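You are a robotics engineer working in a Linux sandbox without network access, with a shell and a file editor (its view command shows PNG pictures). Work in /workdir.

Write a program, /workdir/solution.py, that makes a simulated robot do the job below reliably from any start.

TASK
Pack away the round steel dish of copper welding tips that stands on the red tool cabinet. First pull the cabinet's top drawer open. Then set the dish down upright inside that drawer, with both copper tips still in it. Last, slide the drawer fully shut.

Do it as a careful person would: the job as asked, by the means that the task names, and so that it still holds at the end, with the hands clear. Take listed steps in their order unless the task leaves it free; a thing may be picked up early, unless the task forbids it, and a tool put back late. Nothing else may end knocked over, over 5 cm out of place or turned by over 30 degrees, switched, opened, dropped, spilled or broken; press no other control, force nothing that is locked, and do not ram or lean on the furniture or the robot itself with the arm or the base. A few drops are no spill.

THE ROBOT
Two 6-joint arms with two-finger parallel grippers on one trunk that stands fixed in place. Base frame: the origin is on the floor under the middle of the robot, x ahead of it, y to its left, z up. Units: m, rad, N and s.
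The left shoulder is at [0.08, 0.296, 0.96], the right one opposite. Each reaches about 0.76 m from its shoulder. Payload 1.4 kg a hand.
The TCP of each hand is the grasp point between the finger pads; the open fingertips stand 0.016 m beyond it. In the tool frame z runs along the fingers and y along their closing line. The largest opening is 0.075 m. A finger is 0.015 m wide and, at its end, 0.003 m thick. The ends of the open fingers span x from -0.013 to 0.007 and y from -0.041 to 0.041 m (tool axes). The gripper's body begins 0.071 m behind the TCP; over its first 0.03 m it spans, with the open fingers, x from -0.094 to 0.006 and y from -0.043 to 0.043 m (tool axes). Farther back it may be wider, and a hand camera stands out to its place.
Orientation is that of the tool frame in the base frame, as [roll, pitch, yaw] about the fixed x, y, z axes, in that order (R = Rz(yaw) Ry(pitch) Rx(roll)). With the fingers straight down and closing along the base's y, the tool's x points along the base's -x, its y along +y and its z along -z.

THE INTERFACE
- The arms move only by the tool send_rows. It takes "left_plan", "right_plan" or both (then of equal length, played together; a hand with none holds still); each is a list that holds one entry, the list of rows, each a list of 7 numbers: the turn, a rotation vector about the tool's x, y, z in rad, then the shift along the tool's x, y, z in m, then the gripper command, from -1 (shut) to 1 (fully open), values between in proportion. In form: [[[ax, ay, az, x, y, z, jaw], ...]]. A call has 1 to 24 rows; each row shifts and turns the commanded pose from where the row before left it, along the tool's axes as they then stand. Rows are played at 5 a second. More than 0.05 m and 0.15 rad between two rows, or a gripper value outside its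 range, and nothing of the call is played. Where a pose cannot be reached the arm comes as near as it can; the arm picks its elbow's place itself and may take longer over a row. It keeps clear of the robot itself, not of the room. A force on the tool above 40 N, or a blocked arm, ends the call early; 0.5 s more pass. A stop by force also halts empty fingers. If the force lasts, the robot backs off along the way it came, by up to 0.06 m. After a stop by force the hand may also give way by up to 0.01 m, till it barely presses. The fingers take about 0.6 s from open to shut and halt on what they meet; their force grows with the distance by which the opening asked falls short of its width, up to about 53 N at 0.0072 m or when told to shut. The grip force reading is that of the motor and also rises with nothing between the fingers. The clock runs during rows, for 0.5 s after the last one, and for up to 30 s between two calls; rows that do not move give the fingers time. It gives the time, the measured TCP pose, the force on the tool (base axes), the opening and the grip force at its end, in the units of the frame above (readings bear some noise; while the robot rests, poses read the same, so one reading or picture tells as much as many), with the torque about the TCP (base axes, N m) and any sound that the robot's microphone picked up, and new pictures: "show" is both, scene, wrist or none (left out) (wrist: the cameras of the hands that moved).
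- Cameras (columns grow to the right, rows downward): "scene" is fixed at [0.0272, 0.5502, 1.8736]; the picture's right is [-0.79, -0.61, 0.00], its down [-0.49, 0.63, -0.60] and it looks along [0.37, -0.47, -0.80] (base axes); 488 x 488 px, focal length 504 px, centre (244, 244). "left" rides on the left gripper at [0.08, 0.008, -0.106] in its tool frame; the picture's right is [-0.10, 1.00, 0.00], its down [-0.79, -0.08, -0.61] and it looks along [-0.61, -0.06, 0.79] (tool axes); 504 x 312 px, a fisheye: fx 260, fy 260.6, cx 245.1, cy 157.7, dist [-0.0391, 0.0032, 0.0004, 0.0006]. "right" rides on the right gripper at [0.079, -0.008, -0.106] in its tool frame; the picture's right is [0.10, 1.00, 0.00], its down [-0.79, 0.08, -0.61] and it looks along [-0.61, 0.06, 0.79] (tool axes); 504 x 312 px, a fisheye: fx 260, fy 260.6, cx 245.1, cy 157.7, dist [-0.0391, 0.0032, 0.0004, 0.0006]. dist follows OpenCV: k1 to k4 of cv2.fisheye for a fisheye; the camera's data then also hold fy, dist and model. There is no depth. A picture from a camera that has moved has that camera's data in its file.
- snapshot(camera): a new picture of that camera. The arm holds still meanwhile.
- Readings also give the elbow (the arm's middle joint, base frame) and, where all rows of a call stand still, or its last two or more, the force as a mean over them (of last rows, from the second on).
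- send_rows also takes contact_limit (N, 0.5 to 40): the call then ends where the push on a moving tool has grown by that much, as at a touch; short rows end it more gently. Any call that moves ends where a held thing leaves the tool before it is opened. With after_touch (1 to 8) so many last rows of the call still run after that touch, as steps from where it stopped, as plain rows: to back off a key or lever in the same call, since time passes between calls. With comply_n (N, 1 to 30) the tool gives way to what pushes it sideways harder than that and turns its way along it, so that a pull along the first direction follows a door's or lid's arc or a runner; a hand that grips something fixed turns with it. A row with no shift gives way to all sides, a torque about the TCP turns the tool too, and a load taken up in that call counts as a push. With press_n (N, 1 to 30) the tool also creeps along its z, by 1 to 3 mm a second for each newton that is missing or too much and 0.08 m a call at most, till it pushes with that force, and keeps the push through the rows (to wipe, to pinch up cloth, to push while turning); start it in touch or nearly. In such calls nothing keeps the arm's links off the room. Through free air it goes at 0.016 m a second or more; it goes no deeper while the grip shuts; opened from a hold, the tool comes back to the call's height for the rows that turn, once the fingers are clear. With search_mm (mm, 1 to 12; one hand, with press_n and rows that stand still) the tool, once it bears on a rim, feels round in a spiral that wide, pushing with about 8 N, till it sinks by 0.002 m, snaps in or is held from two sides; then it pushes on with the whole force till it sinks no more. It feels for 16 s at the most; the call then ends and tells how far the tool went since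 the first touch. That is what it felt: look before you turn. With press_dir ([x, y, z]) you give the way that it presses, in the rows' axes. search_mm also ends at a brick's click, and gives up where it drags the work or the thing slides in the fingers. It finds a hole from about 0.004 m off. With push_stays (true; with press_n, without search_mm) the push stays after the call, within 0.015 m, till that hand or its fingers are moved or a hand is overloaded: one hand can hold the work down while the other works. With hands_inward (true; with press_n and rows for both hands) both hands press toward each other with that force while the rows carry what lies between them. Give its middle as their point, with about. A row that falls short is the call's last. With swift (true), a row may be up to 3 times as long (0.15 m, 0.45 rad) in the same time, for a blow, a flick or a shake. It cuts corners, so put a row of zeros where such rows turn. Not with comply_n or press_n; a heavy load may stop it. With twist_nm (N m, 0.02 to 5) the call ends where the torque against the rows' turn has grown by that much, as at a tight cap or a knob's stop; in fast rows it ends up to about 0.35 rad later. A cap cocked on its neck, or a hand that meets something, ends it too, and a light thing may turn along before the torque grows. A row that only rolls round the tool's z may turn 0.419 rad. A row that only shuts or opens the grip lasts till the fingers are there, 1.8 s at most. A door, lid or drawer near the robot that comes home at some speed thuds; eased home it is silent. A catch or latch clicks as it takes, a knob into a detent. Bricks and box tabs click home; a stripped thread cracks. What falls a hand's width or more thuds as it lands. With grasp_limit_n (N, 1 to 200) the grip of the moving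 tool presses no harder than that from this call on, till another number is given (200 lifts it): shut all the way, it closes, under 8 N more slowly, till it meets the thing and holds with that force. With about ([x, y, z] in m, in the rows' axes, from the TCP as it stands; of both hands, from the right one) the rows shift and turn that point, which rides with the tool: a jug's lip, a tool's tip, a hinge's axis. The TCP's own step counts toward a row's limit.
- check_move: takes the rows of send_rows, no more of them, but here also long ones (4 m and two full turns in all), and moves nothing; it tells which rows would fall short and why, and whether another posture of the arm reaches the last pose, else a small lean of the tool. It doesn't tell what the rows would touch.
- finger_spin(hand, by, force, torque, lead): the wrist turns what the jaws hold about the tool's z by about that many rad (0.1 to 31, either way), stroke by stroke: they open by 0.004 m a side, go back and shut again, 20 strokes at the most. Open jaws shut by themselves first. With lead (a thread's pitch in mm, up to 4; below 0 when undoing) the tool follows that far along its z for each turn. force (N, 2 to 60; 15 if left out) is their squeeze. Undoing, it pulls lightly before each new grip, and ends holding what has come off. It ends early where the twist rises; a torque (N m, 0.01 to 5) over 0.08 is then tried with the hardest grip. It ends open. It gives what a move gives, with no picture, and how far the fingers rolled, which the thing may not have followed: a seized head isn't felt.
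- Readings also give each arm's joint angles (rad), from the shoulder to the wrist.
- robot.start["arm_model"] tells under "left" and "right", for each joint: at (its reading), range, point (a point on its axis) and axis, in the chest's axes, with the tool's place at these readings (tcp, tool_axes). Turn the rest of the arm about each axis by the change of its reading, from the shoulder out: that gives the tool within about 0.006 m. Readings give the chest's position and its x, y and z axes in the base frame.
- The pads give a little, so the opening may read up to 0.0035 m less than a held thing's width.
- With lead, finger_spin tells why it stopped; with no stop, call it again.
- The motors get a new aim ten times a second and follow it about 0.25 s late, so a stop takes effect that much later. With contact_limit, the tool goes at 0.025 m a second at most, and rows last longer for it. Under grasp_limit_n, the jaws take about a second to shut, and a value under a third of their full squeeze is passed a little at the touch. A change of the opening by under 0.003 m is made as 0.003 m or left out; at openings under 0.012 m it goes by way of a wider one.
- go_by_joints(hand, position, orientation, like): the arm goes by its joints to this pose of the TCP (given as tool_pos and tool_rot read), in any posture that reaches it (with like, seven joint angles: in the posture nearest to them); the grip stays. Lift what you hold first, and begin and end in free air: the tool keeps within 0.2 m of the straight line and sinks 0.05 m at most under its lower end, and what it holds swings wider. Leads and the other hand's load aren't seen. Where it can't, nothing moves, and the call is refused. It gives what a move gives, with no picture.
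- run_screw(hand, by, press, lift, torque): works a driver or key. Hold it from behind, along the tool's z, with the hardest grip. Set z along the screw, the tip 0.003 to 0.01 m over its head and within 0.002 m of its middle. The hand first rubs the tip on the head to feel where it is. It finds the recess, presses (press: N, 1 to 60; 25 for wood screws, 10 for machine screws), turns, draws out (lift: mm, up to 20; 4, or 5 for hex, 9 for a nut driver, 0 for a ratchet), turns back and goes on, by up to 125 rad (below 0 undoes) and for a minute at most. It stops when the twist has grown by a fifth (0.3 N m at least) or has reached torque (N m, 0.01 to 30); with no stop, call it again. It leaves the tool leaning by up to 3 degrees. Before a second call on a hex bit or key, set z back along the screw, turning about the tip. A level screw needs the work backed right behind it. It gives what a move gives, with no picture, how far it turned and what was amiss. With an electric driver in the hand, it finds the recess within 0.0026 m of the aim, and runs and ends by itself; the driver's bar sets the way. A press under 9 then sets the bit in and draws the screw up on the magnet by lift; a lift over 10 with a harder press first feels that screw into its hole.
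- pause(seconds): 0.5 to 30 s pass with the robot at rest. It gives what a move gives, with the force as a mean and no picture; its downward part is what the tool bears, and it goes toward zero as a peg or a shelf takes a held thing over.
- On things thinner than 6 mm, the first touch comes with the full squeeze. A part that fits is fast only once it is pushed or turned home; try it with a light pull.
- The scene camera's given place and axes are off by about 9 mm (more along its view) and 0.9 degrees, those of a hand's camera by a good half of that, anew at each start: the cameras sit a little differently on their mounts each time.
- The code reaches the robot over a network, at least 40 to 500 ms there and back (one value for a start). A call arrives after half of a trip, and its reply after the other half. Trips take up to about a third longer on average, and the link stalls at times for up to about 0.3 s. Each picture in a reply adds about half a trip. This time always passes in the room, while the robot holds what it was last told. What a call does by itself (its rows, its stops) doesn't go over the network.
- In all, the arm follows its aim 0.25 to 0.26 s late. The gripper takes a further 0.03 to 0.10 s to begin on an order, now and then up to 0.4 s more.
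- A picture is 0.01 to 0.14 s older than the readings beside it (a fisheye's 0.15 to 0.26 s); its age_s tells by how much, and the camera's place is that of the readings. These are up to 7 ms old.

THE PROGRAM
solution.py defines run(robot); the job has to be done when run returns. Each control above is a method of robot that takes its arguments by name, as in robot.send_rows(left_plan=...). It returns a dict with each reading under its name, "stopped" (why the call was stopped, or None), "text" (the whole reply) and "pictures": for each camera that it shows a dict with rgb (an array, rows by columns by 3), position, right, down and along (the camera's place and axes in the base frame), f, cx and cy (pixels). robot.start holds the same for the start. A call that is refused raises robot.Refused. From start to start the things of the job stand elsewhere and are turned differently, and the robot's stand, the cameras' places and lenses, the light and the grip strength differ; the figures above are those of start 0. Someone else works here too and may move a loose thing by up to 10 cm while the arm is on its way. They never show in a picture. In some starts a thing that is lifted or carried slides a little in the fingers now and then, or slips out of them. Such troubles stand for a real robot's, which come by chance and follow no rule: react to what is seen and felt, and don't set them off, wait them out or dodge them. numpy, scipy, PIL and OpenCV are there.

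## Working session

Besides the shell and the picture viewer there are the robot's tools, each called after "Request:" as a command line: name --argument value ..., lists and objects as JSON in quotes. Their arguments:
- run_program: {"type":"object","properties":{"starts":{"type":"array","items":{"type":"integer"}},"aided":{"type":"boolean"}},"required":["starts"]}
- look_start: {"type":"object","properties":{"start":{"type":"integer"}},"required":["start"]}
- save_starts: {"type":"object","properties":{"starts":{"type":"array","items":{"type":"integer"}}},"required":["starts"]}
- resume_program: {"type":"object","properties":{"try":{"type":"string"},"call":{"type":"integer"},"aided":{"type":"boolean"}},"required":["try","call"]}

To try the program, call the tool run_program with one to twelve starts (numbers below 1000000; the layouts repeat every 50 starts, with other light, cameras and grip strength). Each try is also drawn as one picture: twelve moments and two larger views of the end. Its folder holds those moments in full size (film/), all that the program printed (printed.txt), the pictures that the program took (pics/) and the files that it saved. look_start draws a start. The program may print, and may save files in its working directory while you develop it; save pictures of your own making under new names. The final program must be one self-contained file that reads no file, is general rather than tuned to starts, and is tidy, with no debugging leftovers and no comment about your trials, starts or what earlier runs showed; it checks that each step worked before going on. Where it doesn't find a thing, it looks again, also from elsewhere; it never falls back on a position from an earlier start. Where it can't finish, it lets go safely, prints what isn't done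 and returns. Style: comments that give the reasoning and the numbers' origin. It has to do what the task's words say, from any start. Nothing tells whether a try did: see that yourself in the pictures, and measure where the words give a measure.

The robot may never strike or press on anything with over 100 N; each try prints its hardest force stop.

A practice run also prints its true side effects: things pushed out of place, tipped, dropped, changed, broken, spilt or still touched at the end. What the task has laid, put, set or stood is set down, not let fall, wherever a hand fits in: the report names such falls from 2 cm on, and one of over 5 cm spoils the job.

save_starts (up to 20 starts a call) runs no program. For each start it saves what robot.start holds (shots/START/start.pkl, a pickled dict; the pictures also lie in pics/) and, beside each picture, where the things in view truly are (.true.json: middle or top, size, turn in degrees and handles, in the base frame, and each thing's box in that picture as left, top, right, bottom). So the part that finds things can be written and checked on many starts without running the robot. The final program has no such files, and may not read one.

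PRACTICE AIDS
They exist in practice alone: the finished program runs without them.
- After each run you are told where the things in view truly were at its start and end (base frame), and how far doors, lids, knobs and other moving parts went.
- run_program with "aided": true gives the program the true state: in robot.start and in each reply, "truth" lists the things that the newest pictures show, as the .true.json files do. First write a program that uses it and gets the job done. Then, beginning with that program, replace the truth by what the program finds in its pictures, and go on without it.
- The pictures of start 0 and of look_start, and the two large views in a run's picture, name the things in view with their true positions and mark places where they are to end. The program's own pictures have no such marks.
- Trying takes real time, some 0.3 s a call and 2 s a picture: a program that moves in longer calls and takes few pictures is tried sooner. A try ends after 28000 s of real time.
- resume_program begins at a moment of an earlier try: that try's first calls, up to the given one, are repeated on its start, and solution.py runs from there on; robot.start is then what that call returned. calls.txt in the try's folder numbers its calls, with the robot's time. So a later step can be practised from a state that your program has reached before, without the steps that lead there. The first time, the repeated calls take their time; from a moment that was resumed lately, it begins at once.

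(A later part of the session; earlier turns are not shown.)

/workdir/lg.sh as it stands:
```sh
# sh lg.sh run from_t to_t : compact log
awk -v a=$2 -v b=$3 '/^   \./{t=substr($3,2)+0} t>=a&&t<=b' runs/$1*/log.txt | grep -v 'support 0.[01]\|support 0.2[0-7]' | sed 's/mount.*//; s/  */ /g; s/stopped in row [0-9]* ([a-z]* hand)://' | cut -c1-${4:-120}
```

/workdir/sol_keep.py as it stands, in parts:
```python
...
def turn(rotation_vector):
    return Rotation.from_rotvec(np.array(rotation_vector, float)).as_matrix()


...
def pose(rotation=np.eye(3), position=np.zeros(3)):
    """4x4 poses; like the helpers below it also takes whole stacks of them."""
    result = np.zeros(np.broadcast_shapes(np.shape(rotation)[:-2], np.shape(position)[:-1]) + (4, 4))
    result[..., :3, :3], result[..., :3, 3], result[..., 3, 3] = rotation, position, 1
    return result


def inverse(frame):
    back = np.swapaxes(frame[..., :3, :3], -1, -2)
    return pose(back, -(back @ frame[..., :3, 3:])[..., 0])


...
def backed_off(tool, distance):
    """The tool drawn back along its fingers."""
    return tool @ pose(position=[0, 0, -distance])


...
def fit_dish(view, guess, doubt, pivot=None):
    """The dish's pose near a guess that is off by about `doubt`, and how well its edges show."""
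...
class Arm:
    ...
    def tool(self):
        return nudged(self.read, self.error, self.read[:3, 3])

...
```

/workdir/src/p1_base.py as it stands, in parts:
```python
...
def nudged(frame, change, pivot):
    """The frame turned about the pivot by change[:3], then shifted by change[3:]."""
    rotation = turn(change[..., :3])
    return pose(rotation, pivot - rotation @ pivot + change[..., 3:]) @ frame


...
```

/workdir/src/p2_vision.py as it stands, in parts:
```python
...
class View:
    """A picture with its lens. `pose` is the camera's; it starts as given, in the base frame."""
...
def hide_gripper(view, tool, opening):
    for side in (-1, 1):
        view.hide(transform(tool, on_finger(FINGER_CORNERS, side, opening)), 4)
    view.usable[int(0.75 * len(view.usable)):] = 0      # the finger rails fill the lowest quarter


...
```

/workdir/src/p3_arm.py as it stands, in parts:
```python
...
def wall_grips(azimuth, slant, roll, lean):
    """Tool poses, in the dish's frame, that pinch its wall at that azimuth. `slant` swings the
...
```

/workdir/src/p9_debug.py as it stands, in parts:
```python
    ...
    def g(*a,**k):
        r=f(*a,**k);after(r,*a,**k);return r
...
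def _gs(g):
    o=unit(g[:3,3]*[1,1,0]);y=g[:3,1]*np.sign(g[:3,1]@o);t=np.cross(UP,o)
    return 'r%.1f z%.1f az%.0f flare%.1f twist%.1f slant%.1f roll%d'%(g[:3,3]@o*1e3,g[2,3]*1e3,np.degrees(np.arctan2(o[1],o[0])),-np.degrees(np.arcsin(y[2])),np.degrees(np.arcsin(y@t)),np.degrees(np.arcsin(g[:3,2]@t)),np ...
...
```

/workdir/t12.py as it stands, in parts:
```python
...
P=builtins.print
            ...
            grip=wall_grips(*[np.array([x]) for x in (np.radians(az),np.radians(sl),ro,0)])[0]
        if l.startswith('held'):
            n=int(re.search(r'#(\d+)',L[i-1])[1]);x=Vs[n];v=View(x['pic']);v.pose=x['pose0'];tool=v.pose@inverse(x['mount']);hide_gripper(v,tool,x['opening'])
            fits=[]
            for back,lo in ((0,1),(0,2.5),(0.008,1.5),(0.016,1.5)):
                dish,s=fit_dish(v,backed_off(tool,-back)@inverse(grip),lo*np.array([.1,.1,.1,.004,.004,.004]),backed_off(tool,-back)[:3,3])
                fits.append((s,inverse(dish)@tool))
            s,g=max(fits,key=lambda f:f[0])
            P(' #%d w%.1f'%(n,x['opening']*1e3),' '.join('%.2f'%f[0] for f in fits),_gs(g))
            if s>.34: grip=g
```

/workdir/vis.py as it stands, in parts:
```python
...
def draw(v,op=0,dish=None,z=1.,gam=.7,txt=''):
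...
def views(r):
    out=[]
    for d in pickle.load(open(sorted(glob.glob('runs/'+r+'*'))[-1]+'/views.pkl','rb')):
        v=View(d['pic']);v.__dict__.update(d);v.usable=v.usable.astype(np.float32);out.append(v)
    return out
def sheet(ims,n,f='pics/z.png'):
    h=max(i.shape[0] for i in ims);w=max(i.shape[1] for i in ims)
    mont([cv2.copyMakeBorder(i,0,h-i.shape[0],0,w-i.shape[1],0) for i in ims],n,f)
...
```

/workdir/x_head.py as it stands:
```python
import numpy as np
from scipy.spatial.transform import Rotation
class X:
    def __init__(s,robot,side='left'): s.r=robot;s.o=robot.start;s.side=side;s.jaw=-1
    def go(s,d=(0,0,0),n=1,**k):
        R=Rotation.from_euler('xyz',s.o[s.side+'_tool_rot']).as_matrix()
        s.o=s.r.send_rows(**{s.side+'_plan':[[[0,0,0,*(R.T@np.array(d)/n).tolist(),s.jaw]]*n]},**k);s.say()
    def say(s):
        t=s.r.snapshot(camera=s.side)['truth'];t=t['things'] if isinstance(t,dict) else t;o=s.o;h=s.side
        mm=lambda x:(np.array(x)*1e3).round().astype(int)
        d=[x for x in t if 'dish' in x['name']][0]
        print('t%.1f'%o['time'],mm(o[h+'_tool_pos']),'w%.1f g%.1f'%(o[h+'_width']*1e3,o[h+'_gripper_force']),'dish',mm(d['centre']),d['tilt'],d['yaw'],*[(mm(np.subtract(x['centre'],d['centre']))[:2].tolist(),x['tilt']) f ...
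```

```bash
cd /workdir && python3 sm.py 27 | cut -c1-330; grep -A1 RELEASE runs/027*/log.txt | grep TRUTH | cut -c5-110; sh lg.sh 027_start143 52 90 150 | grep -v '^locate\|^tips'
```

```text
== 027_start143 46 calls
 so-0.004 so0.270 
 PICK left az158 flare39 slant36 roll1 
 PICK left az158 flare39 slant30 roll1 tips#9:1 l t63[held thing left the tool; the commanded po sup#10:0.32 sup#10:0.33 held(z35.0 f18.0 s30.0) l t74[held thing left the tool; the commanded po held() tips#11:0 Not done: set the dish down in it with both tips; slide the drawer shut (the dish stands out of both hands' reach).
  tilts ['5', '15'] dish [ 42  42 991] 15  tip [ 94  62 974] 14  tip [ 91  24 975] 15
== 027_start107 71 calls
 so0.012 so0.263 
 PICK left az105 flare21 slant-6 roll-1 
 PICK left az105 flare21 slant-6 roll-1 tips#8:1 held(z36.4 f19.0 s-6.6) held(z37.6 f18.4 s-6.2) LOCFAIL#12 held(z38.2 f18.4 s-6.3) LOCFAIL#13 held(z38.2 f18.9 s-4.3) LOCFAIL#14 so0.012 Done
  tilts ['4', '4', '2', '2', '2'] dish [171   4 873] 0  tip [176  23 870] 0  tip [163 -14 870] 0
== 027_start110 71 calls
 so-0.004 so0.265 
 PICK left az142 flare24 slant6 roll1 
 PICK left az142 flare24 slant6 roll1 held(z33.0 f19.0 s7.5) held(z31.9 f19.2 s7.4) held(z31.9 f19.1 s7.4) held(z32.3 f19.2 s7.9) so-0.004 Done
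  tilts ['5', '2', '2', '1', '1'] dish [175  86 873] 0  tip [165  67 870] 0  tip [183 104 870] 0
== 027_start117 75 calls
 so-0.001 so0.269 
 PICK left az158 flare36 slant30 roll1 
 PICK left az158 flare36 slant36 roll1 held(z39.9 f21.1 s35.5) held(z42.8 f25.2 s33.6) held(z44.0 f25.5 s34.4) held(z46.0 f25.2 s34.4) so-0.001 Done
  tilts ['13', '3', '1', '2', '2'] dish [-99  45 873] 0  tip [-94  69 869] 0  tip [-107   34  870] 0
== 027_start119 68 calls
 so-0.003 so0.266 
 PICK left az142 flare30 slant30 roll1 
 PICK left az142 flare33 slant24 roll1 l t60[held thing left the tool; the commanded po held(z37.6 f20.0 s24.6) held(z40.0 f19.6 s24.8) held(z42.2 f19.0 s25.4) held(z45.5 f19.5 s27.6) so-0.003 Done
  tilts ['13', '5', '2', '2'] dish [176  -5 873] 0  tip [158   0 870] 0  tip [180  16 869] 0
== 027_start132 69 calls
 so0.010 so0.212 
 PICK left az142 flare18 slant6 roll1 
 PICK left az135 flare18 slant6 roll1 sup#10:0.40 held(z37.2 f18.5 s8.8) held(z37.9 f18.3 s8.3) held(z38.3 f17.9 s8.4) held(z37.8 f18.1 s8.1) so0.010 Done
  tilts ['1', '1', '1', '1', '1'] dish [150  -3 873] 0  tip [154  18 869] 0  tip [163 -21 870] 120
/027_start107/log.txt-TRUTH open 0.2656 dish [-95   5 874] 2  tip [-90  23 871] 2  tip [-103  -14  871] 2
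/027_start110/log.txt-TRUTH open 0.2700 dish [-95  85 873] 1  tip [-87 104 870] 1  tip [-105   67  870] 1
/027_start117/log.txt-TRUTH open 0.2720 dish [-98  45 876] 2  tip [-94  69 872] 2  tip [-107   35  873] 2
/027_start119/log.txt-TRUTH open 0.2679 dish [-91  -5 875] 2  tip [-110    0  872] 2  tip [-88  17 871] 2
/027_start132/log.txt-TRUTH open 0.2113 dish [-62  -3 874] 1  tip [-57  18 870] 1  tip [-48 -20 870] 121
 . l t52 d [0 0 0] at [ 37 40 1018] F [-2 3 1] w27.5 g0 sl 11 
 . l t54 d [ 10 -24 -27] at [ 47 14 992] F [-7 11 -2] w27.5 g0 sl 5 
 . l t55 d [0 0 0] at [ 47 15 993] F [-4 7 -1] w22.4 g0 sl 5 
 . l t57 d [0 0 0] at [ 47 14 993] F [-4 5 -2] w19.4 g0 sl 4 
 . l t58 d [0 0 0] at [ 48 13 993] F [-8 11 -3] w16.5 g0 sl 5 
 . l t59 d [0 0 0] at [ 48 12 995] F [0 0 1] w13.5 g0 sl 5 
 . l t61 d [0 0 0] at [ 48 11 996] F [ 2 -2 2] w9.2 g1 sl 5 
 . l t63 d [0 0 0] at [ 50 12 997] F [ 3 -4 2] w8.6 g10 sl 5 [' the held thing left the tool; the commanded pose is now the measured one']
 . l t64 d [0 0 0] at [ 48 13 993] F [ 3 -5 1] w7.0 g32 sl 6 
 . l t65 d [0 0 0] at [ 48 13 993] F [ 4 -4 1] w7.0 g32 sl 6 
 . l t68 d [-3 4 52] at [ 43 21 997] F [ 5 -6 -1] w7.0 g32 sl 7 
 . l t69 d [-2 2 29] at [ 40 27 1024] F [-8 9 -7] w7.0 g32 sl 6 
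 . l t70 d [0 0 0] at [ 39 26 1027] F [-2 2 -5] w7.0 g32 sl 6 
TRUTH open 0.2696 dish [ 110 12 1014] 5 tip [ 104 32 1009] 5 tip [ 110 -8 1011] 5
fit_dish #10 [ 111 -4 1022] tilt [-19.5 10.8] support 0.32
fit_dish #10 [ 115 -8 1020] tilt [-18.7 16.3] support 0.33
held r68.5 z35.0 az158 flare18.0 twist-0.0 slant30.0 roll1
 . l t74 d [-181 101 1] at [ -53 73 1056] F [0 0 0] w0.0 g44 sl 17 [' the held thing left the tool; the commanded pose is now the measured one']
held NOTHING
 . l t76 d [0 0 0] at [ -53 73 1056] F [ 0 0 -1] w28.1 g0 sl 17 
 . l t78 d [-8 42 75] at [ -59 113 1122] F [ 1 -5 0] w28.1 g0 sl 20 
 . l t79 d [0 0 0] at [ -60 114 1123] F [-1 1 -4] w74.5 g0 sl 21 
 . l t80 d [0 0 0] at [ -60 114 1124] F [-2 1 -3] w74.5 g0 sl 21 
TRUTH open 0.2697 dish [ 42 42 991] 15 tip [ 94 62 974] 14 tip [ 91 24 975] 15
fit_dish #11 [ 442 -143 962] tilt [2.5 0. ] support 0.47
Not done: set the dish down in it with both tips; slide the drawer shut (the dish stands out of both hands' reach).
 . r t84 d [0 0 0] at [-266 26 910] F [0 0 0] w75.1 g0 sl 25 
 . r t86 d [-49 -8 7] at [-314 18 913] F [ 3 -1 -4] w75.1 g0 sl 21 
```

```bash
cd /workdir && sh lg.sh 027_start132 38 84 130 | grep -v '^locate\|^tips\|^fit'
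```

```text
 . l t39 d [ 3 -8 -38] at [ 58 57 1026] F [ 4 -4 2] w28.0 g0 sl 29 
 . l t39 d [-1 1 7] at [ 57 58 1031] F [1 1 0] w28.0 g0 sl 29 
 . l t40 d [0 0 0] at [ 57 58 1031] F [ 2 -2 0] w28.0 g0 sl 29 
TRUTH open 0.2101 dish [112 -1 981] 0 tip [112 18 977] 0 tip [112 -22 977] 0
 . l t42 d [0 0 0] at [ 56 55 1025] F [ 2 -2 0] w28.0 g0 sl 29 
 . l t44 d [ 6 -10 -31] at [ 63 47 1007] F [0 1 2] w28.0 g0 sl 38 
 . l t45 d [ 0 -1 -12] at [ 63 45 994] F [-2 2 1] w28.0 g0 sl 38 
 . l t46 d [0 0 0] at [ 62 45 994] F [0 0 1] w23.0 g0 sl 38 
 . l t47 d [0 0 0] at [ 62 45 994] F [-1 2 0] w19.0 g0 sl 38 
 . l t47 d [0 0 0] at [ 62 45 994] F [0 1 0] w16.0 g0 sl 39 
 . l t49 d [0 0 0] at [ 62 45 994] F [0 1 1] w13.0 g0 sl 39 
 . l t50 d [0 0 0] at [ 62 45 994] F [-2 1 0] w9.9 g0 sl 38 
 . l t51 d [0 0 0] at [ 62 42 995] F [-1 2 1] w6.7 g0 sl 40 
 . l t53 d [0 0 0] at [ 62 41 995] F [-2 3 -1] w4.8 g1 sl 39 
 . l t54 d [0 0 0] at [ 62 42 995] F [ 2 -2 3] w3.4 g54 sl 39 
 . l t56 d [-4 5 51] at [ 54 55 1013] F [ 0 0 -5] w3.4 g55 sl 34 
 . l t57 d [-1 1 14] at [ 52 57 1028] F [ 3 -4 -2] w3.4 g56 sl 34 
 . l t58 d [0 0 0] at [ 52 58 1028] F [ 3 -4 -2] w3.4 g55 sl 34 
TRUTH open 0.2108 dish [ 108 16 1014] 1 tip [ 107 37 1010] 1 tip [ 127 4 1010] 120
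held r70.6 z37.2 az136 flare18.5 twist-8.3 slant8.8 roll1
 . l t61 d [-156 0 3] at [-105 62 1029] F [ 4 -8 0] w3.4 g56 sl 41 
 . l t62 d [0 0 0] at [-105 62 1029] F [ 3 -4 -1] w3.4 g55 sl 40 
TRUTH open 0.2110 dish [ -63 6 1014] 1 tip [ -57 28 1011] 1 tip [ -49 -11 1011] 119
held r71.4 z37.9 az136 flare18.3 twist-7.8 slant8.3 roll1
 . l t64 d [ -1 -5 -58] at [-104 56 978] F [-1 2 -3] w3.4 g55 sl 44 
 . l t65 d [-3 2 -8] at [-107 57 970] F [ 0 -1 -1] w3.4 g55 sl 43 
 . l t66 d [0 0 0] at [-107 57 970] F [-1 -1 -2] w3.4 g55 sl 43 
TRUTH open 0.2111 dish [-64 2 955] 1 tip [-59 23 951] 1 tip [-51 -16 951] 121
held r71.2 z38.3 az136 flare17.9 twist-8.3 slant8.4 roll1
 . l t68 d [ 1 3 -60] at [-107 53 912] F [ 1 -1 0] w3.4 g56 sl 43 
 . l t69 d [0 0 0] at [-107 53 912] F [ 1 -1 -1] w3.4 g56 sl 43 
TRUTH open 0.2112 dish [-64 1 896] 1 tip [-58 23 893] 1 tip [-49 -16 892] 121
held r71.1 z37.8 az136 flare18.1 twist-8.0 slant8.1 roll1
 . l t71 d [ 0 0 -10] at [-104 52 900] F [ 0 1 -1] w3.4 g55 sl 43 
 . l t72 d [ 0 0 -5] at [-104 52 895] F [ 1 -2 -1] w3.4 g55 sl 43 
 . l t72 d [ 0 0 -4] at [-104 51 891] F [ 0 0 -1] w3.4 g56 sl 43 
 . l t73 d [ 0 0 -4] at [-104 51 887] F [0 0 0] w3.4 g55 sl 43 
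 . l t74 d [ 0 0 -4] at [-104 50 886] F [ 2 -1 1] w3.2 g55 sl 43 
RELEASE
TRUTH open 0.2113 dish [-62 -3 874] 1 tip [-57 18 870] 1 tip [-48 -20 870] 121
 . l t76 d [0 0 0] at [-100 41 890] F [0 0 0] w28.1 g0 sl 43 
 . l t77 d [-5 22 73] at [-105 62 957] F [-2 2 -4] w28.1 g0 sl 44 
 . l t78 d [0 0 0] at [-105 61 958] F [ 0 -2 0] w74.8 g0 sl 44 
 . l t79 d [0 0 0] at [-105 61 959] F [ 0 -2 -1] w74.8 g0 sl 44 
TRUTH open 0.2115 dish [-62 -3 873] 0 tip [-57 18 869] 0 tip [-49 -21 870] 120
 . l t82 d [ -7 40 132] at [-114 98 1102] F [ 1 -1 0] w74.8 g0 sl 45 
```

```bash
cd /workdir && for s in 143 117 119; do grep -o 'w2[56]\.. g[0-9]*' runs/027_start$s/log.txt | head -1; grep -o 'w[0-9]\.. g[0-9]*' runs/027_start$s/log.txt | uniq | tr '\n' ';' | cut -c1-200; done; python3 vis.py 027_start143 2 1.4 9 10 11
```

```text
w26.5 g55
w9.2 g1;w8.6 g10;w7.0 g32;w0.0 g44;
w26.5 g59
w9.2 g25;w8.2 g35;w8.0 g58;w8.0 g59;w7.9 g59;w7.3 g58;w7.3 g59;w7.3 g60;w7.3 g59;w7.3 g58;w7.3 g59;
w26.2 g52
w7.5 g9;w6.1 g22;w5.8 g52;
```

View /workdir/pics/z.png

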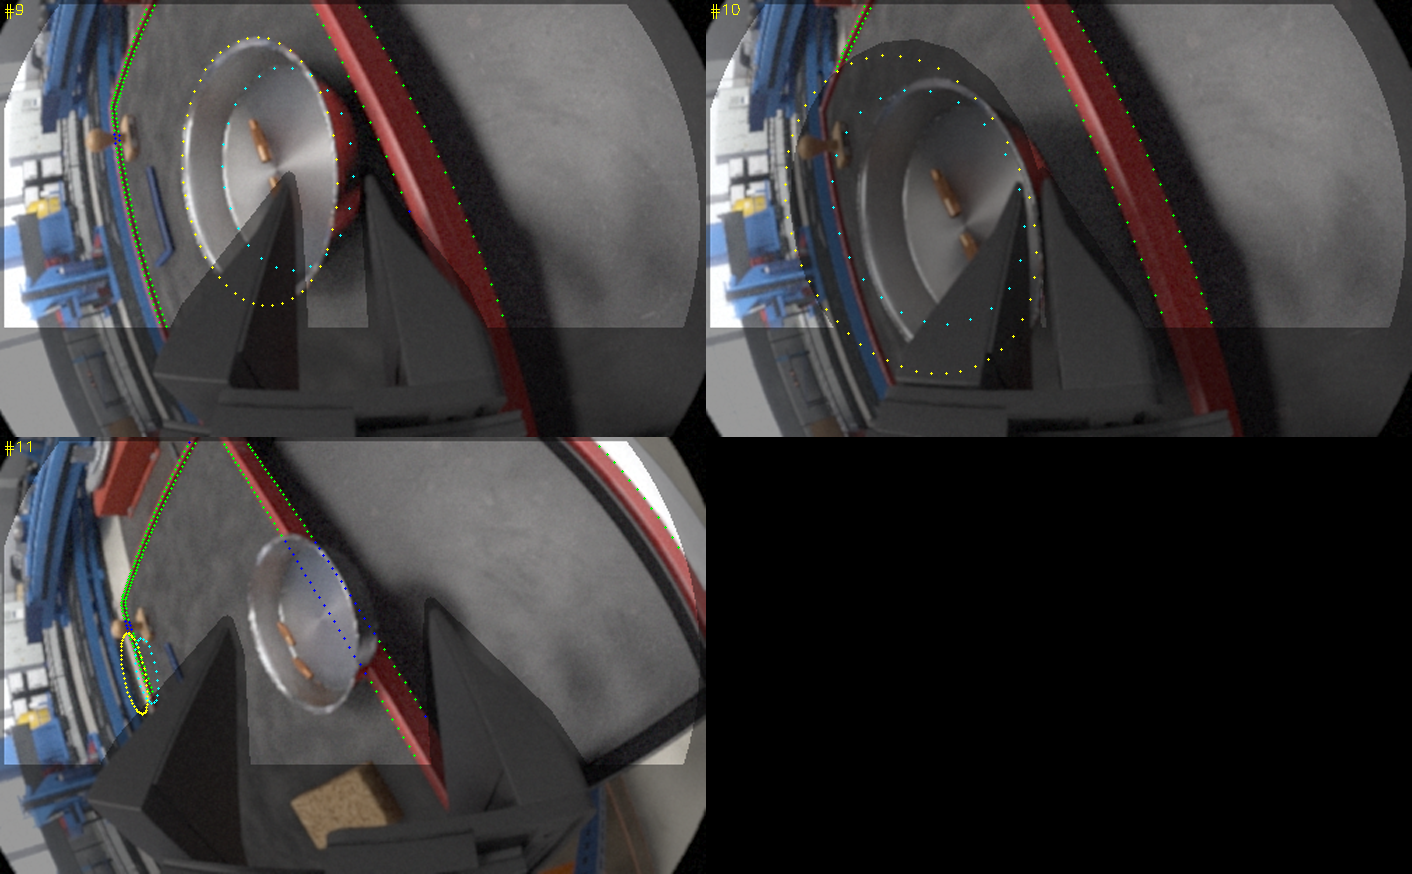

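```bash
cd /workdir && cp solution.py sol_keep.py; grep -n ' 5[3-9]\.\| 6[0-9]\.' runs/027_start143/calls.txt | tr '\n' ' '; cat x_head.py > solution.py; cat >> solution.py <<'E'
def run(robot):
    x=X(robot)
    for w in (.0065,0):
        x.jaw=2*w/.075-1;x.go()
    x.go((-.03,0.005,.055),6);x.go((-.012,0,.025),3)
    for i in range(3): x.go(n=20)
    print(x.o['left_contact_force'],x.o['left_moment'])
E
```

```text
26:26 53.8 s send_rows 27:27 55.0 s send_rows 28:28 56.6 s send_rows 29:29 57.8 s send_rows 30:30 59.4 s send_rows 31:31 60.9 s send_rows 32:32 63.0 s send_rows 33:33 64.2 s send_rows 34:34 65.4 s send_rows 35:35 67.5 s send_rows 36:36 69.0 s send_rows 
```

Request:
resume_program --try "027_start143" --call 31 --aided true

```text
start 143: the program ran to its end; ended at 91 s after 14 calls; force stops 0; side effects: tip dish is still touched; cabinet drawer6 is still touched; picture: runs/028_start143/film.png
truly, at the start (base frame, m): top tool cabinet drawer middle [0.814, 0.206, 0.872], slid to 0.0 (shut 0.0, open 0.375); steel parts dish middle [0.783, 0.165, 0.981], turned -45.0 degrees; parts bin middle [0.368, 0.65, 0.86], turned -49.0 degrees; sanding block middle [0.658, 0.332, 0.975], turned 45.0 degrees
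truly, at the end (base frame, m): top tool cabinet drawer middle [0.623, 0.015, 0.872], slid to 0.2704 (shut 0.0, open 0.375); steel parts dish middle [0.732, 0.18, 1.001], turned -34.0 degrees; top tool cabinet drawer inside top [0.686, 0.078, 0.852], turned -45.0 degrees; new contact tip middle [0.714, 0.191, 0.999], turned -35.0 degrees; new contact tip middle [0.746, 0.166, 0.997], turned -38.0 degrees; sanding block middle [0.658, 0.332, 0.975], turned 45.0 degrees; ink pad middle [1.016, 0.299, 0.966], turned -45.0 degrees
truly, parts that move: top tool cabinet drawer slides from 0 (shut) to 375 (open) mm: 0 at the start, 0 to 270.4 on the way, 270.4 at the end; second tool cabinet drawer slides from 0 (shut) to 375 (open) mm: 0 at the start, 0 to 0 on the way, 0 at the end; third tool cabinet drawer slides from 0 (shut) to 375 (open) mm: 0 at the start, 0 to 0 on the way, 0 at the end; fourth tool cabinet drawer slides from 0 (shut) to 375 (open) mm: 0 at the start, 0 to 0 on the way, 0 at the end
t62.2 [718 136 997] w7.3 g26.9 dish [783 174 986] 7 -32.0 ([-17, 10], 7) ([15, -14], 7) 
t68.7 [718 136 997] w7.0 g26.7 dish [783 174 986] 7 -32.0 ([-17, 10], 7) ([15, -14], 7) 
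t71.5 [ 686  142 1004] w6.7 g24.2 dish [750 177 982] 1 -34.0 ([-17, 11], 1) ([15, -14], 1) 
t73.6 [ 669  144 1024] w6.7 g24.5 dish [ 732  180 1000] 3 -34.0 ([-17, 11], 3) ([15, -13], 3) 
t79.2 [ 669  144 1024] w6.7 g24.3 dish [ 732  180 1000] 3 -34.0 ([-17, 11], 3) ([15, -14], 3) 
t84.7 [ 668  144 1026] w6.7 g24.6 dish [ 732  180 1001] 3 -34.0 ([-17, 11], 3) ([14, -14], 3) 
t90.2 [ 668  144 1026] w6.7 g23.9 dish [ 732  180 1001] 3 -34.0 ([-17, 11], 3) ([14, -14], 3) 
[7.8, -0.7, -1.1] [-0.09, 0.2, -0.05]
```

```bash
cd /workdir && cat > cl.py <<'E'
import glob,re,sys
for r in sys.argv[1:]:
  for d in sorted(glob.glob('runs/%s*'%r)):
    L=[l for l in open(d+'/log.txt') if l.startswith('   .')]
    i=[k for k,l in enumerate(L) if re.search(r'd \[0 0 0\].* w2[0-3]\.',l)][0]
    o=[];t0=int(re.search(r' t(\d+)',L[i+1])[1])
    for l in L[i+2:i+11]:
        m=re.search(r' t(\d+).*w(\S+) g(\d+)',l)
        o.append('%5s/%-2s%s%s'%(m[2],m[3],'*' if 'left the' in l else ' ','W' if int(m[1])-t0>4 else ' '));t0=int(m[1])
        if 'd [0 0 0]' not in l: break
    print(d[-3:],*o)
E
echo "cmd 15.5 12.4 9.3 6.2 3.1 0"; python3 cl.py 023 024;echo "cmd 16.3 13.25 10.2 7.1 4 0"; python3 cl.py 027
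```

```text
cmd 15.5 12.4 9.3 6.2 3.1 0
t51  16.0/0     12.0/0     10.4/1      8.4/31     8.4/31     8.4/32     4.0/54  
t59  16.8/0     12.0/7      9.2/8 *    7.3/27     7.3/33     6.7/57     6.7/57  
t63  16.1/1     12.2/1      9.9/1      7.5/8      6.9/46     6.9/45     6.9/45  
102  16.4/0     11.5/8     10.9/10*    6.6/40     6.6/39     6.6/39     6.6/40  
104  15.2/0     12.5/2     10.5/8      7.0/44     7.0/45     7.0/45     7.0/44  
106  16.0/0     12.5/2      9.0/1      7.2/9      6.7/44     6.7/44     6.7/44  
107  15.7/2     10.8/1      8.7/1      7.8/16     7.2/30     6.8/50     2.5/50  
110  15.5/0     12.6/0      9.4/2      5.6/14     5.4/20     4.9/51     4.9/51  
112  15.1/0     12.2/0     10.1/1      5.9/0      4.8/10     4.8/10 W   5.3/12  
114  15.3/0     12.4/2      9.7/5      7.5/24     6.9/47     6.9/47     6.8/46  
120  15.1/0     12.2/0      9.2/0      6.5/0      3.8/0 *    2.7/53     2.7/52  
cmd 16.3 13.25 10.2 7.1 4 0
107  15.9/0     12.9/0      9.7/0      7.2/0      5.1/12     4.8/50     4.8/50  
110  16.2/0     13.1/0     10.4/2      7.0/3      5.3/12     4.8/52     4.8/52  
117  16.9/1     13.1/1     10.4/1      9.2/25     8.2/35     8.0/58     8.0/59  
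119  16.7/0     14.3/1      7.5/9      6.1/22*    6.1/22     5.8/52     5.8/52  
132  16.0/0     13.0/0      9.9/0      6.7/0      4.8/1      3.4/54     3.4/55  
143  16.5/0     13.5/0      9.2/1      8.6/10*    7.0/32     7.0/32     7.0/32  
```

```bash
cd /workdir && for d in runs/01[0568]*; do echo $d $(grep -o 'w2[56]\.. g[0-9]*' $d/log.txt | head -1) $(grep -o 'w[0-9]\.. g[0-9]*' $d/log.txt | uniq | head -3); done; cat x_head.py > solution.py; cat >> solution.py <<'E'
def run(robot):
    x=X(robot)
    x.jaw=2*.0065/.075-1;x.go();x.jaw=-1
    x.go(n=1,grasp_limit_n=45);x.go(grasp_limit_n=60);x.go(grasp_limit_n=200)
    for w in (.004,0,.006,0,.0075,0):
        x.jaw=2*w/.075-1;print(w,end=' ');x.go()
    x.go((-.03,0.005,.055),6);x.go((-.012,0,.025),3)
    for i in range(2): x.go(n=20)
E
```

```text
runs/010_start13 w26.2 g57 w3.7 g57 w3.7 g58 w3.7 g57
runs/015_start1 w26.8 g54 w5.0 g54 w4.9 g54 w4.9 g53
runs/015_start3 w26.7 g57 w4.9 g57 w4.6 g57 w4.9 g57
runs/015_start47 w26.7 g51 w6.5 g51 w6.5 g52 w6.5 g51
runs/015_start9 w26.7 g57 w7.5 g22 w7.5 g21
runs/016_start13 w26.2 g58 w4.4 g57 w4.4 g56 w4.4 g57
runs/016_start5 w26.4 g51 w6.7 g51 w6.3 g51 w6.3 g52
runs/018_start0 w26.4 g54 w6.7 g21 w6.7 g23 w7.0 g23
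runs/018_start15 w26.3 g51 w6.3 g18 w6.0 g16 w6.0 g17
runs/018_start8 w26.6 g59 w5.8 g59 w5.6 g59 w5.6 g60
runs/018_start9 w26.7 g57 w6.7 g17 w6.7 g18 w6.7 g19
```

Request:
resume_program --try "027_start143" --call 31 --aided true

```text
start 143: the program ran to its end; ended at 96 s after 28 calls; force stops 0; side effects: tip dish is still touched; cabinet drawer6 is still touched; picture: runs/029_start143/film.png
truly, at the start (base frame, m): top tool cabinet drawer middle [0.814, 0.206, 0.872], slid to 0.0 (shut 0.0, open 0.375); steel parts dish middle [0.783, 0.165, 0.981], turned -45.0 degrees; parts bin middle [0.368, 0.65, 0.86], turned -49.0 degrees; sanding block middle [0.658, 0.332, 0.975], turned 45.0 degrees
truly, at the end (base frame, m): top tool cabinet drawer middle [0.623, 0.015, 0.872], slid to 0.2706 (shut 0.0, open 0.375); steel parts dish middle [0.735, 0.178, 1.005], turned -37.0 degrees; top tool cabinet drawer inside top [0.686, 0.078, 0.852], turned -45.0 degrees; new contact tip middle [0.717, 0.19, 1.002], turned -37.0 degrees; new contact tip middle [0.747, 0.163, 1.002], turned -41.0 degrees; sanding block middle [0.658, 0.332, 0.975], turned 45.0 degrees; ink pad middle [1.016, 0.299, 0.966], turned -45.0 degrees
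truly, parts that move: top tool cabinet drawer slides from 0 (shut) to 375 (open) mm: 0 at the start, 0 to 270.6 on the way, 270.6 at the end; fourth tool cabinet drawer slides from 0 (shut) to 375 (open) mm: 0 at the start, 0 to 0 on the way, 0 at the end
t62.2 [718 136 997] w7.3 g26.9 dish [783 174 986] 7 -32.0 ([-17, 10], 7) ([15, -14], 7) 
t64.4 [717 135 995] w6.2 g44.6 dish [782 173 989] 11 -33.0 ([-17, 10], 11) ([15, -14], 11) 
t66.2 [716 135 995] w6.2 g44.5 dish [782 173 989] 11 -33.0 ([-17, 10], 11) ([15, -14], 11) 
t68.0 [716 135 995] w6.2 g45.1 dish [782 172 989] 12 -33.0 ([-17, 11], 12) ([15, -13], 12) 
0.004 t69.7 [716 135 995] w6.2 g44.7 dish [782 172 989] 12 -33.0 ([-17, 11], 12) ([15, -13], 12) 
0 t71.4 [716 135 995] w6.2 g44.6 dish [782 172 989] 12 -33.0 ([-17, 11], 12) ([15, -13], 12) 
0.006 t73.2 [716 135 995] w6.2 g44.7 dish [782 172 989] 12 -33.0 ([-17, 11], 12) ([15, -13], 12) 
0 t74.9 [716 135 994] w6.2 g43.5 dish [782 172 989] 12 -33.0 ([-17, 11], 12) ([15, -13], 12) 
0.0075 t77.1 [ 721  137 1001] w8.4 g0.0 dish [786 174 981] 0 -33.0 ([-18, 10], 0) ([14, -14], 0) 
0 t79.0 [716 136 997] w5.4 g56.0 dish [784 172 988] 11 -34.0 ([-18, 11], 11) ([13, -14], 11) 
t81.7 [ 684  141 1003] w5.1 g55.3 dish [751 178 988] 8 -34.0 ([-18, 11], 8) ([13, -15], 8) 
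t83.8 [ 668  144 1022] w4.6 g55.9 dish [ 735  178 1005] 6 -36.0 ([-18, 12], 6) ([12, -15], 6) 
t89.3 [ 668  144 1023] w4.6 g55.5 dish [ 735  178 1005] 6 -36.0 ([-18, 12], 6) ([12, -15], 6) 
t94.8 [ 667  144 1024] w4.6 g56.1 dish [ 735  178 1005] 6 -36.0 ([-18, 12], 6) ([12, -15], 6)
```

```bash
cd /workdir && cat x_head.py > solution.py; cat >> solution.py <<'E'
def run(robot):
    x=X(robot)
    x.jaw=2*.0065/.075-1;x.go();x.jaw=-1
    x.go(grasp_limit_n=60);x.go(grasp_limit_n=50);x.go(grasp_limit_n=200)
    for w in (.0075,.0105,.0135,.0165,.0134,.0103,.0072,.0041):
        x.jaw=2*w/.075-1;print(w,end=' ');x.go()
    x.jaw=-1;x.go(grasp_limit_n=50)
E
```

```text
(no output)
```

Request:
resume_program --try "027_start143" --call 31 --aided true

```text
start 143: the program ran to its end; ended at 92 s after 26 calls; force stops 0; side effects: tip dish is still touched; cabinet drawer6 is still touched; picture: runs/030_start143/film.png
truly, at the start (base frame, m): top tool cabinet drawer middle [0.814, 0.206, 0.872], slid to 0.0 (shut 0.0, open 0.375); steel parts dish middle [0.783, 0.165, 0.981], turned -45.0 degrees; parts bin middle [0.368, 0.65, 0.86], turned -49.0 degrees; sanding block middle [0.658, 0.332, 0.975], turned 45.0 degrees
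truly, at the end (base frame, m): top tool cabinet drawer middle [0.623, 0.015, 0.872], slid to 0.2706 (shut 0.0, open 0.375); steel parts dish middle [0.78, 0.174, 0.99], turned -32.0 degrees; top tool cabinet drawer inside top [0.686, 0.078, 0.852], turned -45.0 degrees; new contact tip middle [0.763, 0.183, 0.983], turned -33.0 degrees; new contact tip middle [0.794, 0.16, 0.988], turned -35.0 degrees; sanding block middle [0.658, 0.332, 0.975], turned 45.0 degrees; ink pad middle [1.016, 0.299, 0.966], turned -45.0 degrees; rubber stamp middle [1.122, 0.221, 0.999], turned -45.0 degrees; fourth tool cabinet drawer middle [0.814, 0.206, 0.592], slid to 0.0 (shut 0.0, open 0.375)
truly, parts that move: top tool cabinet drawer slides from 0 (shut) to 375 (open) mm: 0 at the start, 0 to 270.6 on the way, 270.6 at the end; fourth tool cabinet drawer slides from 0 (shut) to 375 (open) mm: 0 at the start, 0 to 0 on the way, 0 at the end
t62.2 [718 136 997] w7.3 g26.9 dish [783 174 986] 7 -32.0 ([-17, 10], 7) ([15, -14], 7) 
t68.7 [718 136 997] w7.0 g26.7 dish [783 174 986] 7 -32.0 ([-17, 10], 7) ([15, -14], 7) 
t70.5 [716 135 994] w6.2 g51.9 dish [781 172 989] 12 -33.0 ([-16, 11], 12) ([16, -13], 12) 
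t72.2 [716 135 995] w6.2 g52.0 dish [781 172 989] 12 -33.0 ([-16, 11], 12) ([16, -13], 12) 
0.0075 t74.9 [ 722  136 1000] w8.4 g9.3 dish [784 175 981] 1 -31.0 ([-18, 10], 1) ([14, -14], 1) 
0.0105 t77.1 [722 137 999] w10.8 g1.2 dish [785 175 981] 0 -32.0 ([-19, 9], 0) ([13, -14], 0) 
0.0135 t78.8 [721 137 999] w13.5 g0.1 dish [785 175 981] 0 -32.0 ([-19, 9], 0) ([13, -14], 0) 
0.0165 t81.0 [720 137 998] w16.7 g0.0 dish [785 175 981] 0 -32.0 ([-19, 9], 0) ([13, -14], 0) 
0.0134 t83.2 [721 137 998] w13.8 g0.0 dish [785 175 981] 0 -32.0 ([-19, 9], 0) ([13, -14], 0) 
0.0103 t85.4 [722 137 998] w10.8 g0.3 dish [785 175 981] 0 -31.0 ([-19, 10], 0) ([13, -14], 0) 
0.0072 t87.7 [721 137 998] w9.2 g9.7 dish [783 176 982] 1 -31.0 ([-18, 9], 1) ([14, -14], 1) 
0.0041 t89.4 [717 137 994] w7.0 g25.0 dish [781 175 989] 11 -31.0 ([-18, 9], 11) ([14, -14], 11) 
t91.1 [716 136 993] w6.5 g47.7 dish [780 174 990] 13 -32.0 ([-17, 9], 13) ([14, -14], 13)
```

```bash
cd /workdir && cp sol_keep.py solution.py && python3 - <<'E'
s=open('t12.py').read()
s=s.replace("if l.startswith('held'):","if l.startswith('held r'):")
s=s.replace('''for back,lo in ((0,1),(0,2.5),(0.008,1.5),(0.016,1.5)):
                dish,s=fit_dish(v,backed_off(tool,-back)@inverse(grip),lo*np.array([.1,.1,.1,.004,.004,.004]),backed_off(tool,-back)[:3,3])''','''for ax,lo in ((0*U,1),(0*U,2.5),(.25*U,1.3),(-.25*U,1.3),(.3*V,1.3),(-.3*V,1.3)):
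                dish,s=fit_dish(v,tool@pose(turn(ax))@inverse(grip),lo*np.array([.1,.1,.1,.004,.004,.004]),tool[:3,3])''')
s=s.replace("P(' #%d w","if fits[0][0]<s-.025 or s<.43: P(' #%d w")
open('t12.py','w').write(s)
E
time python3 t12.py 023 024 027
```

```text
runs/023_start59
runs/023_start51
runs/023_start63
 #10 w6.7 0.48 0.51 0.49 0.47 0.50 0.33 r72.0 z37.1 az145 flare17.8 twist-7.6 slant18.0 roll1
runs/024_start112
runs/024_start120
runs/024_start110
runs/024_start102
runs/024_start114
runs/024_start106
runs/024_start104
runs/024_start107
 #10 w2.5 0.39 0.65 0.39 0.56 0.66 0.35 r68.8 z38.2 az-151 flare20.0 twist-4.0 slant12.5 roll1
 #11 w2.3 0.48 0.54 0.27 0.47 0.49 0.33 r74.8 z51.2 az-152 flare17.9 twist-7.3 slant3.4 roll1
runs/027_start143
 #10 w7.0 0.32 0.33 0.31 0.30 0.31 0.32 r72.4 z41.2 az159 flare14.9 twist-3.1 slant23.0 roll1
runs/027_start107
runs/027_start110
runs/027_start117
 #10 w7.9 0.47 0.49 0.29 0.43 0.29 0.43 r72.2 z43.9 az158 flare19.9 twist-10.7 slant35.0 roll1
 #13 w7.3 0.42 0.42 0.41 0.41 0.40 0.40 r78.0 z49.1 az158 flare24.5 twist-7.5 slant33.9 roll1
runs/027_start119
runs/027_start132
real	0m55.057s
user	0m53.357s
sys	0m1.277s
```

```bash
cd /workdir && cat > t13.py <<'E'
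from vis import *
exec([l for l in open('src/p9_debug.py').read().split('\n_wrap') if 'def _gs' in l][0].split('\n',1)[1])
v=views('027_start143')[10];w=View(v.pic);w.pose=v.pose0;tool=w.pose@inverse(v.mount);hide_gripper(w,tool,v.opening)
exec(open('src/p3_arm.py').read())
grip=wall_grips(*[np.array([x]) for x in (np.radians(158),np.radians(30),1,0)])[0]
R=np.random.default_rng(1);F=[]
for i in range(40):
    c=R.normal(size=6)*[.15,.15,.15,.008,.008,.008]
    d,s=fit_dish(w,nudged(tool@inverse(grip),c,tool[:3,3]),np.array([.1,.1,.1,.005,.005,.005]),tool[:3,3]);F.append((s,d))
F.sort(key=lambda f:-f[0])
for s,d in F[:6]: print('%.2f'%s,_gs(inverse(d)@tool),d[:3,3]*1e3,np.degrees(d[:2,2]))
print([round(f[0],2) for f in F])
sheet([draw(w,None,F[0][1],2)],1)
E
python3 t13.py
```

```text
0.43 r81.6 z54.3 az172 flare30.6 twist-6.3 slant34.5 roll1 [125.2   3.9 985.7] [-8.2  3.1]
0.43 r77.2 z47.8 az154 flare32.1 twist-5.1 slant34.0 roll1 [118.7   3.9 989.3] [-6.7  2.5]
0.41 r72.4 z41.3 az160 flare33.8 twist-6.6 slant34.6 roll1 [112.9   7.5 992.9] [-5.1  2.3]
0.33 r72.4 z41.1 az159 flare14.9 twist-3.2 slant23.0 roll1 [ 114.5   -8.3 1019.6] [-18.7  16.2]
0.33 r68.6 z32.3 az160 flare17.2 twist-2.6 slant26.2 roll1 [ 109.1   -2.8 1023. ] [-18.1  12.6]
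0.32 r74.2 z46.7 az158 flare13.1 twist-3.1 slant22.5 roll1 [ 118.1  -10.9 1018. ] [-20.   17.3]
[np.float64(0.43), np.float64(0.43), np.float64(0.41), np.float64(0.33), np.float64(0.33), np.float64(0.32), np.float64(0.32), np.float64(0.32), np.float64(0.32), np.float64(0.31), np.float64(0.31), np.float64(0.31), np.float64(0.31), np.float64(0.3), np.float64(0.3), np.float64(0.3), np.float64(0.3), np.float64(0.3), np.float64(0.3), np.float64(0.3), np.float64(0.3), np.float64(0.3), np.float64(0.3), np.float64(0.3), np.float64(0.3), np.float64(0.3), np.float64(0.3), np.float64(0.3), np.float64(0.29), np.float64(0.29), np.float64(0.28), np.float64(0.28), np.float64(0.28), np.float64(0.28), np.float64(0.28), np.float64(0.27), np.float64(0.25), np.float64(0.25), np.float64(0.21), np.float64(0.16)]
```

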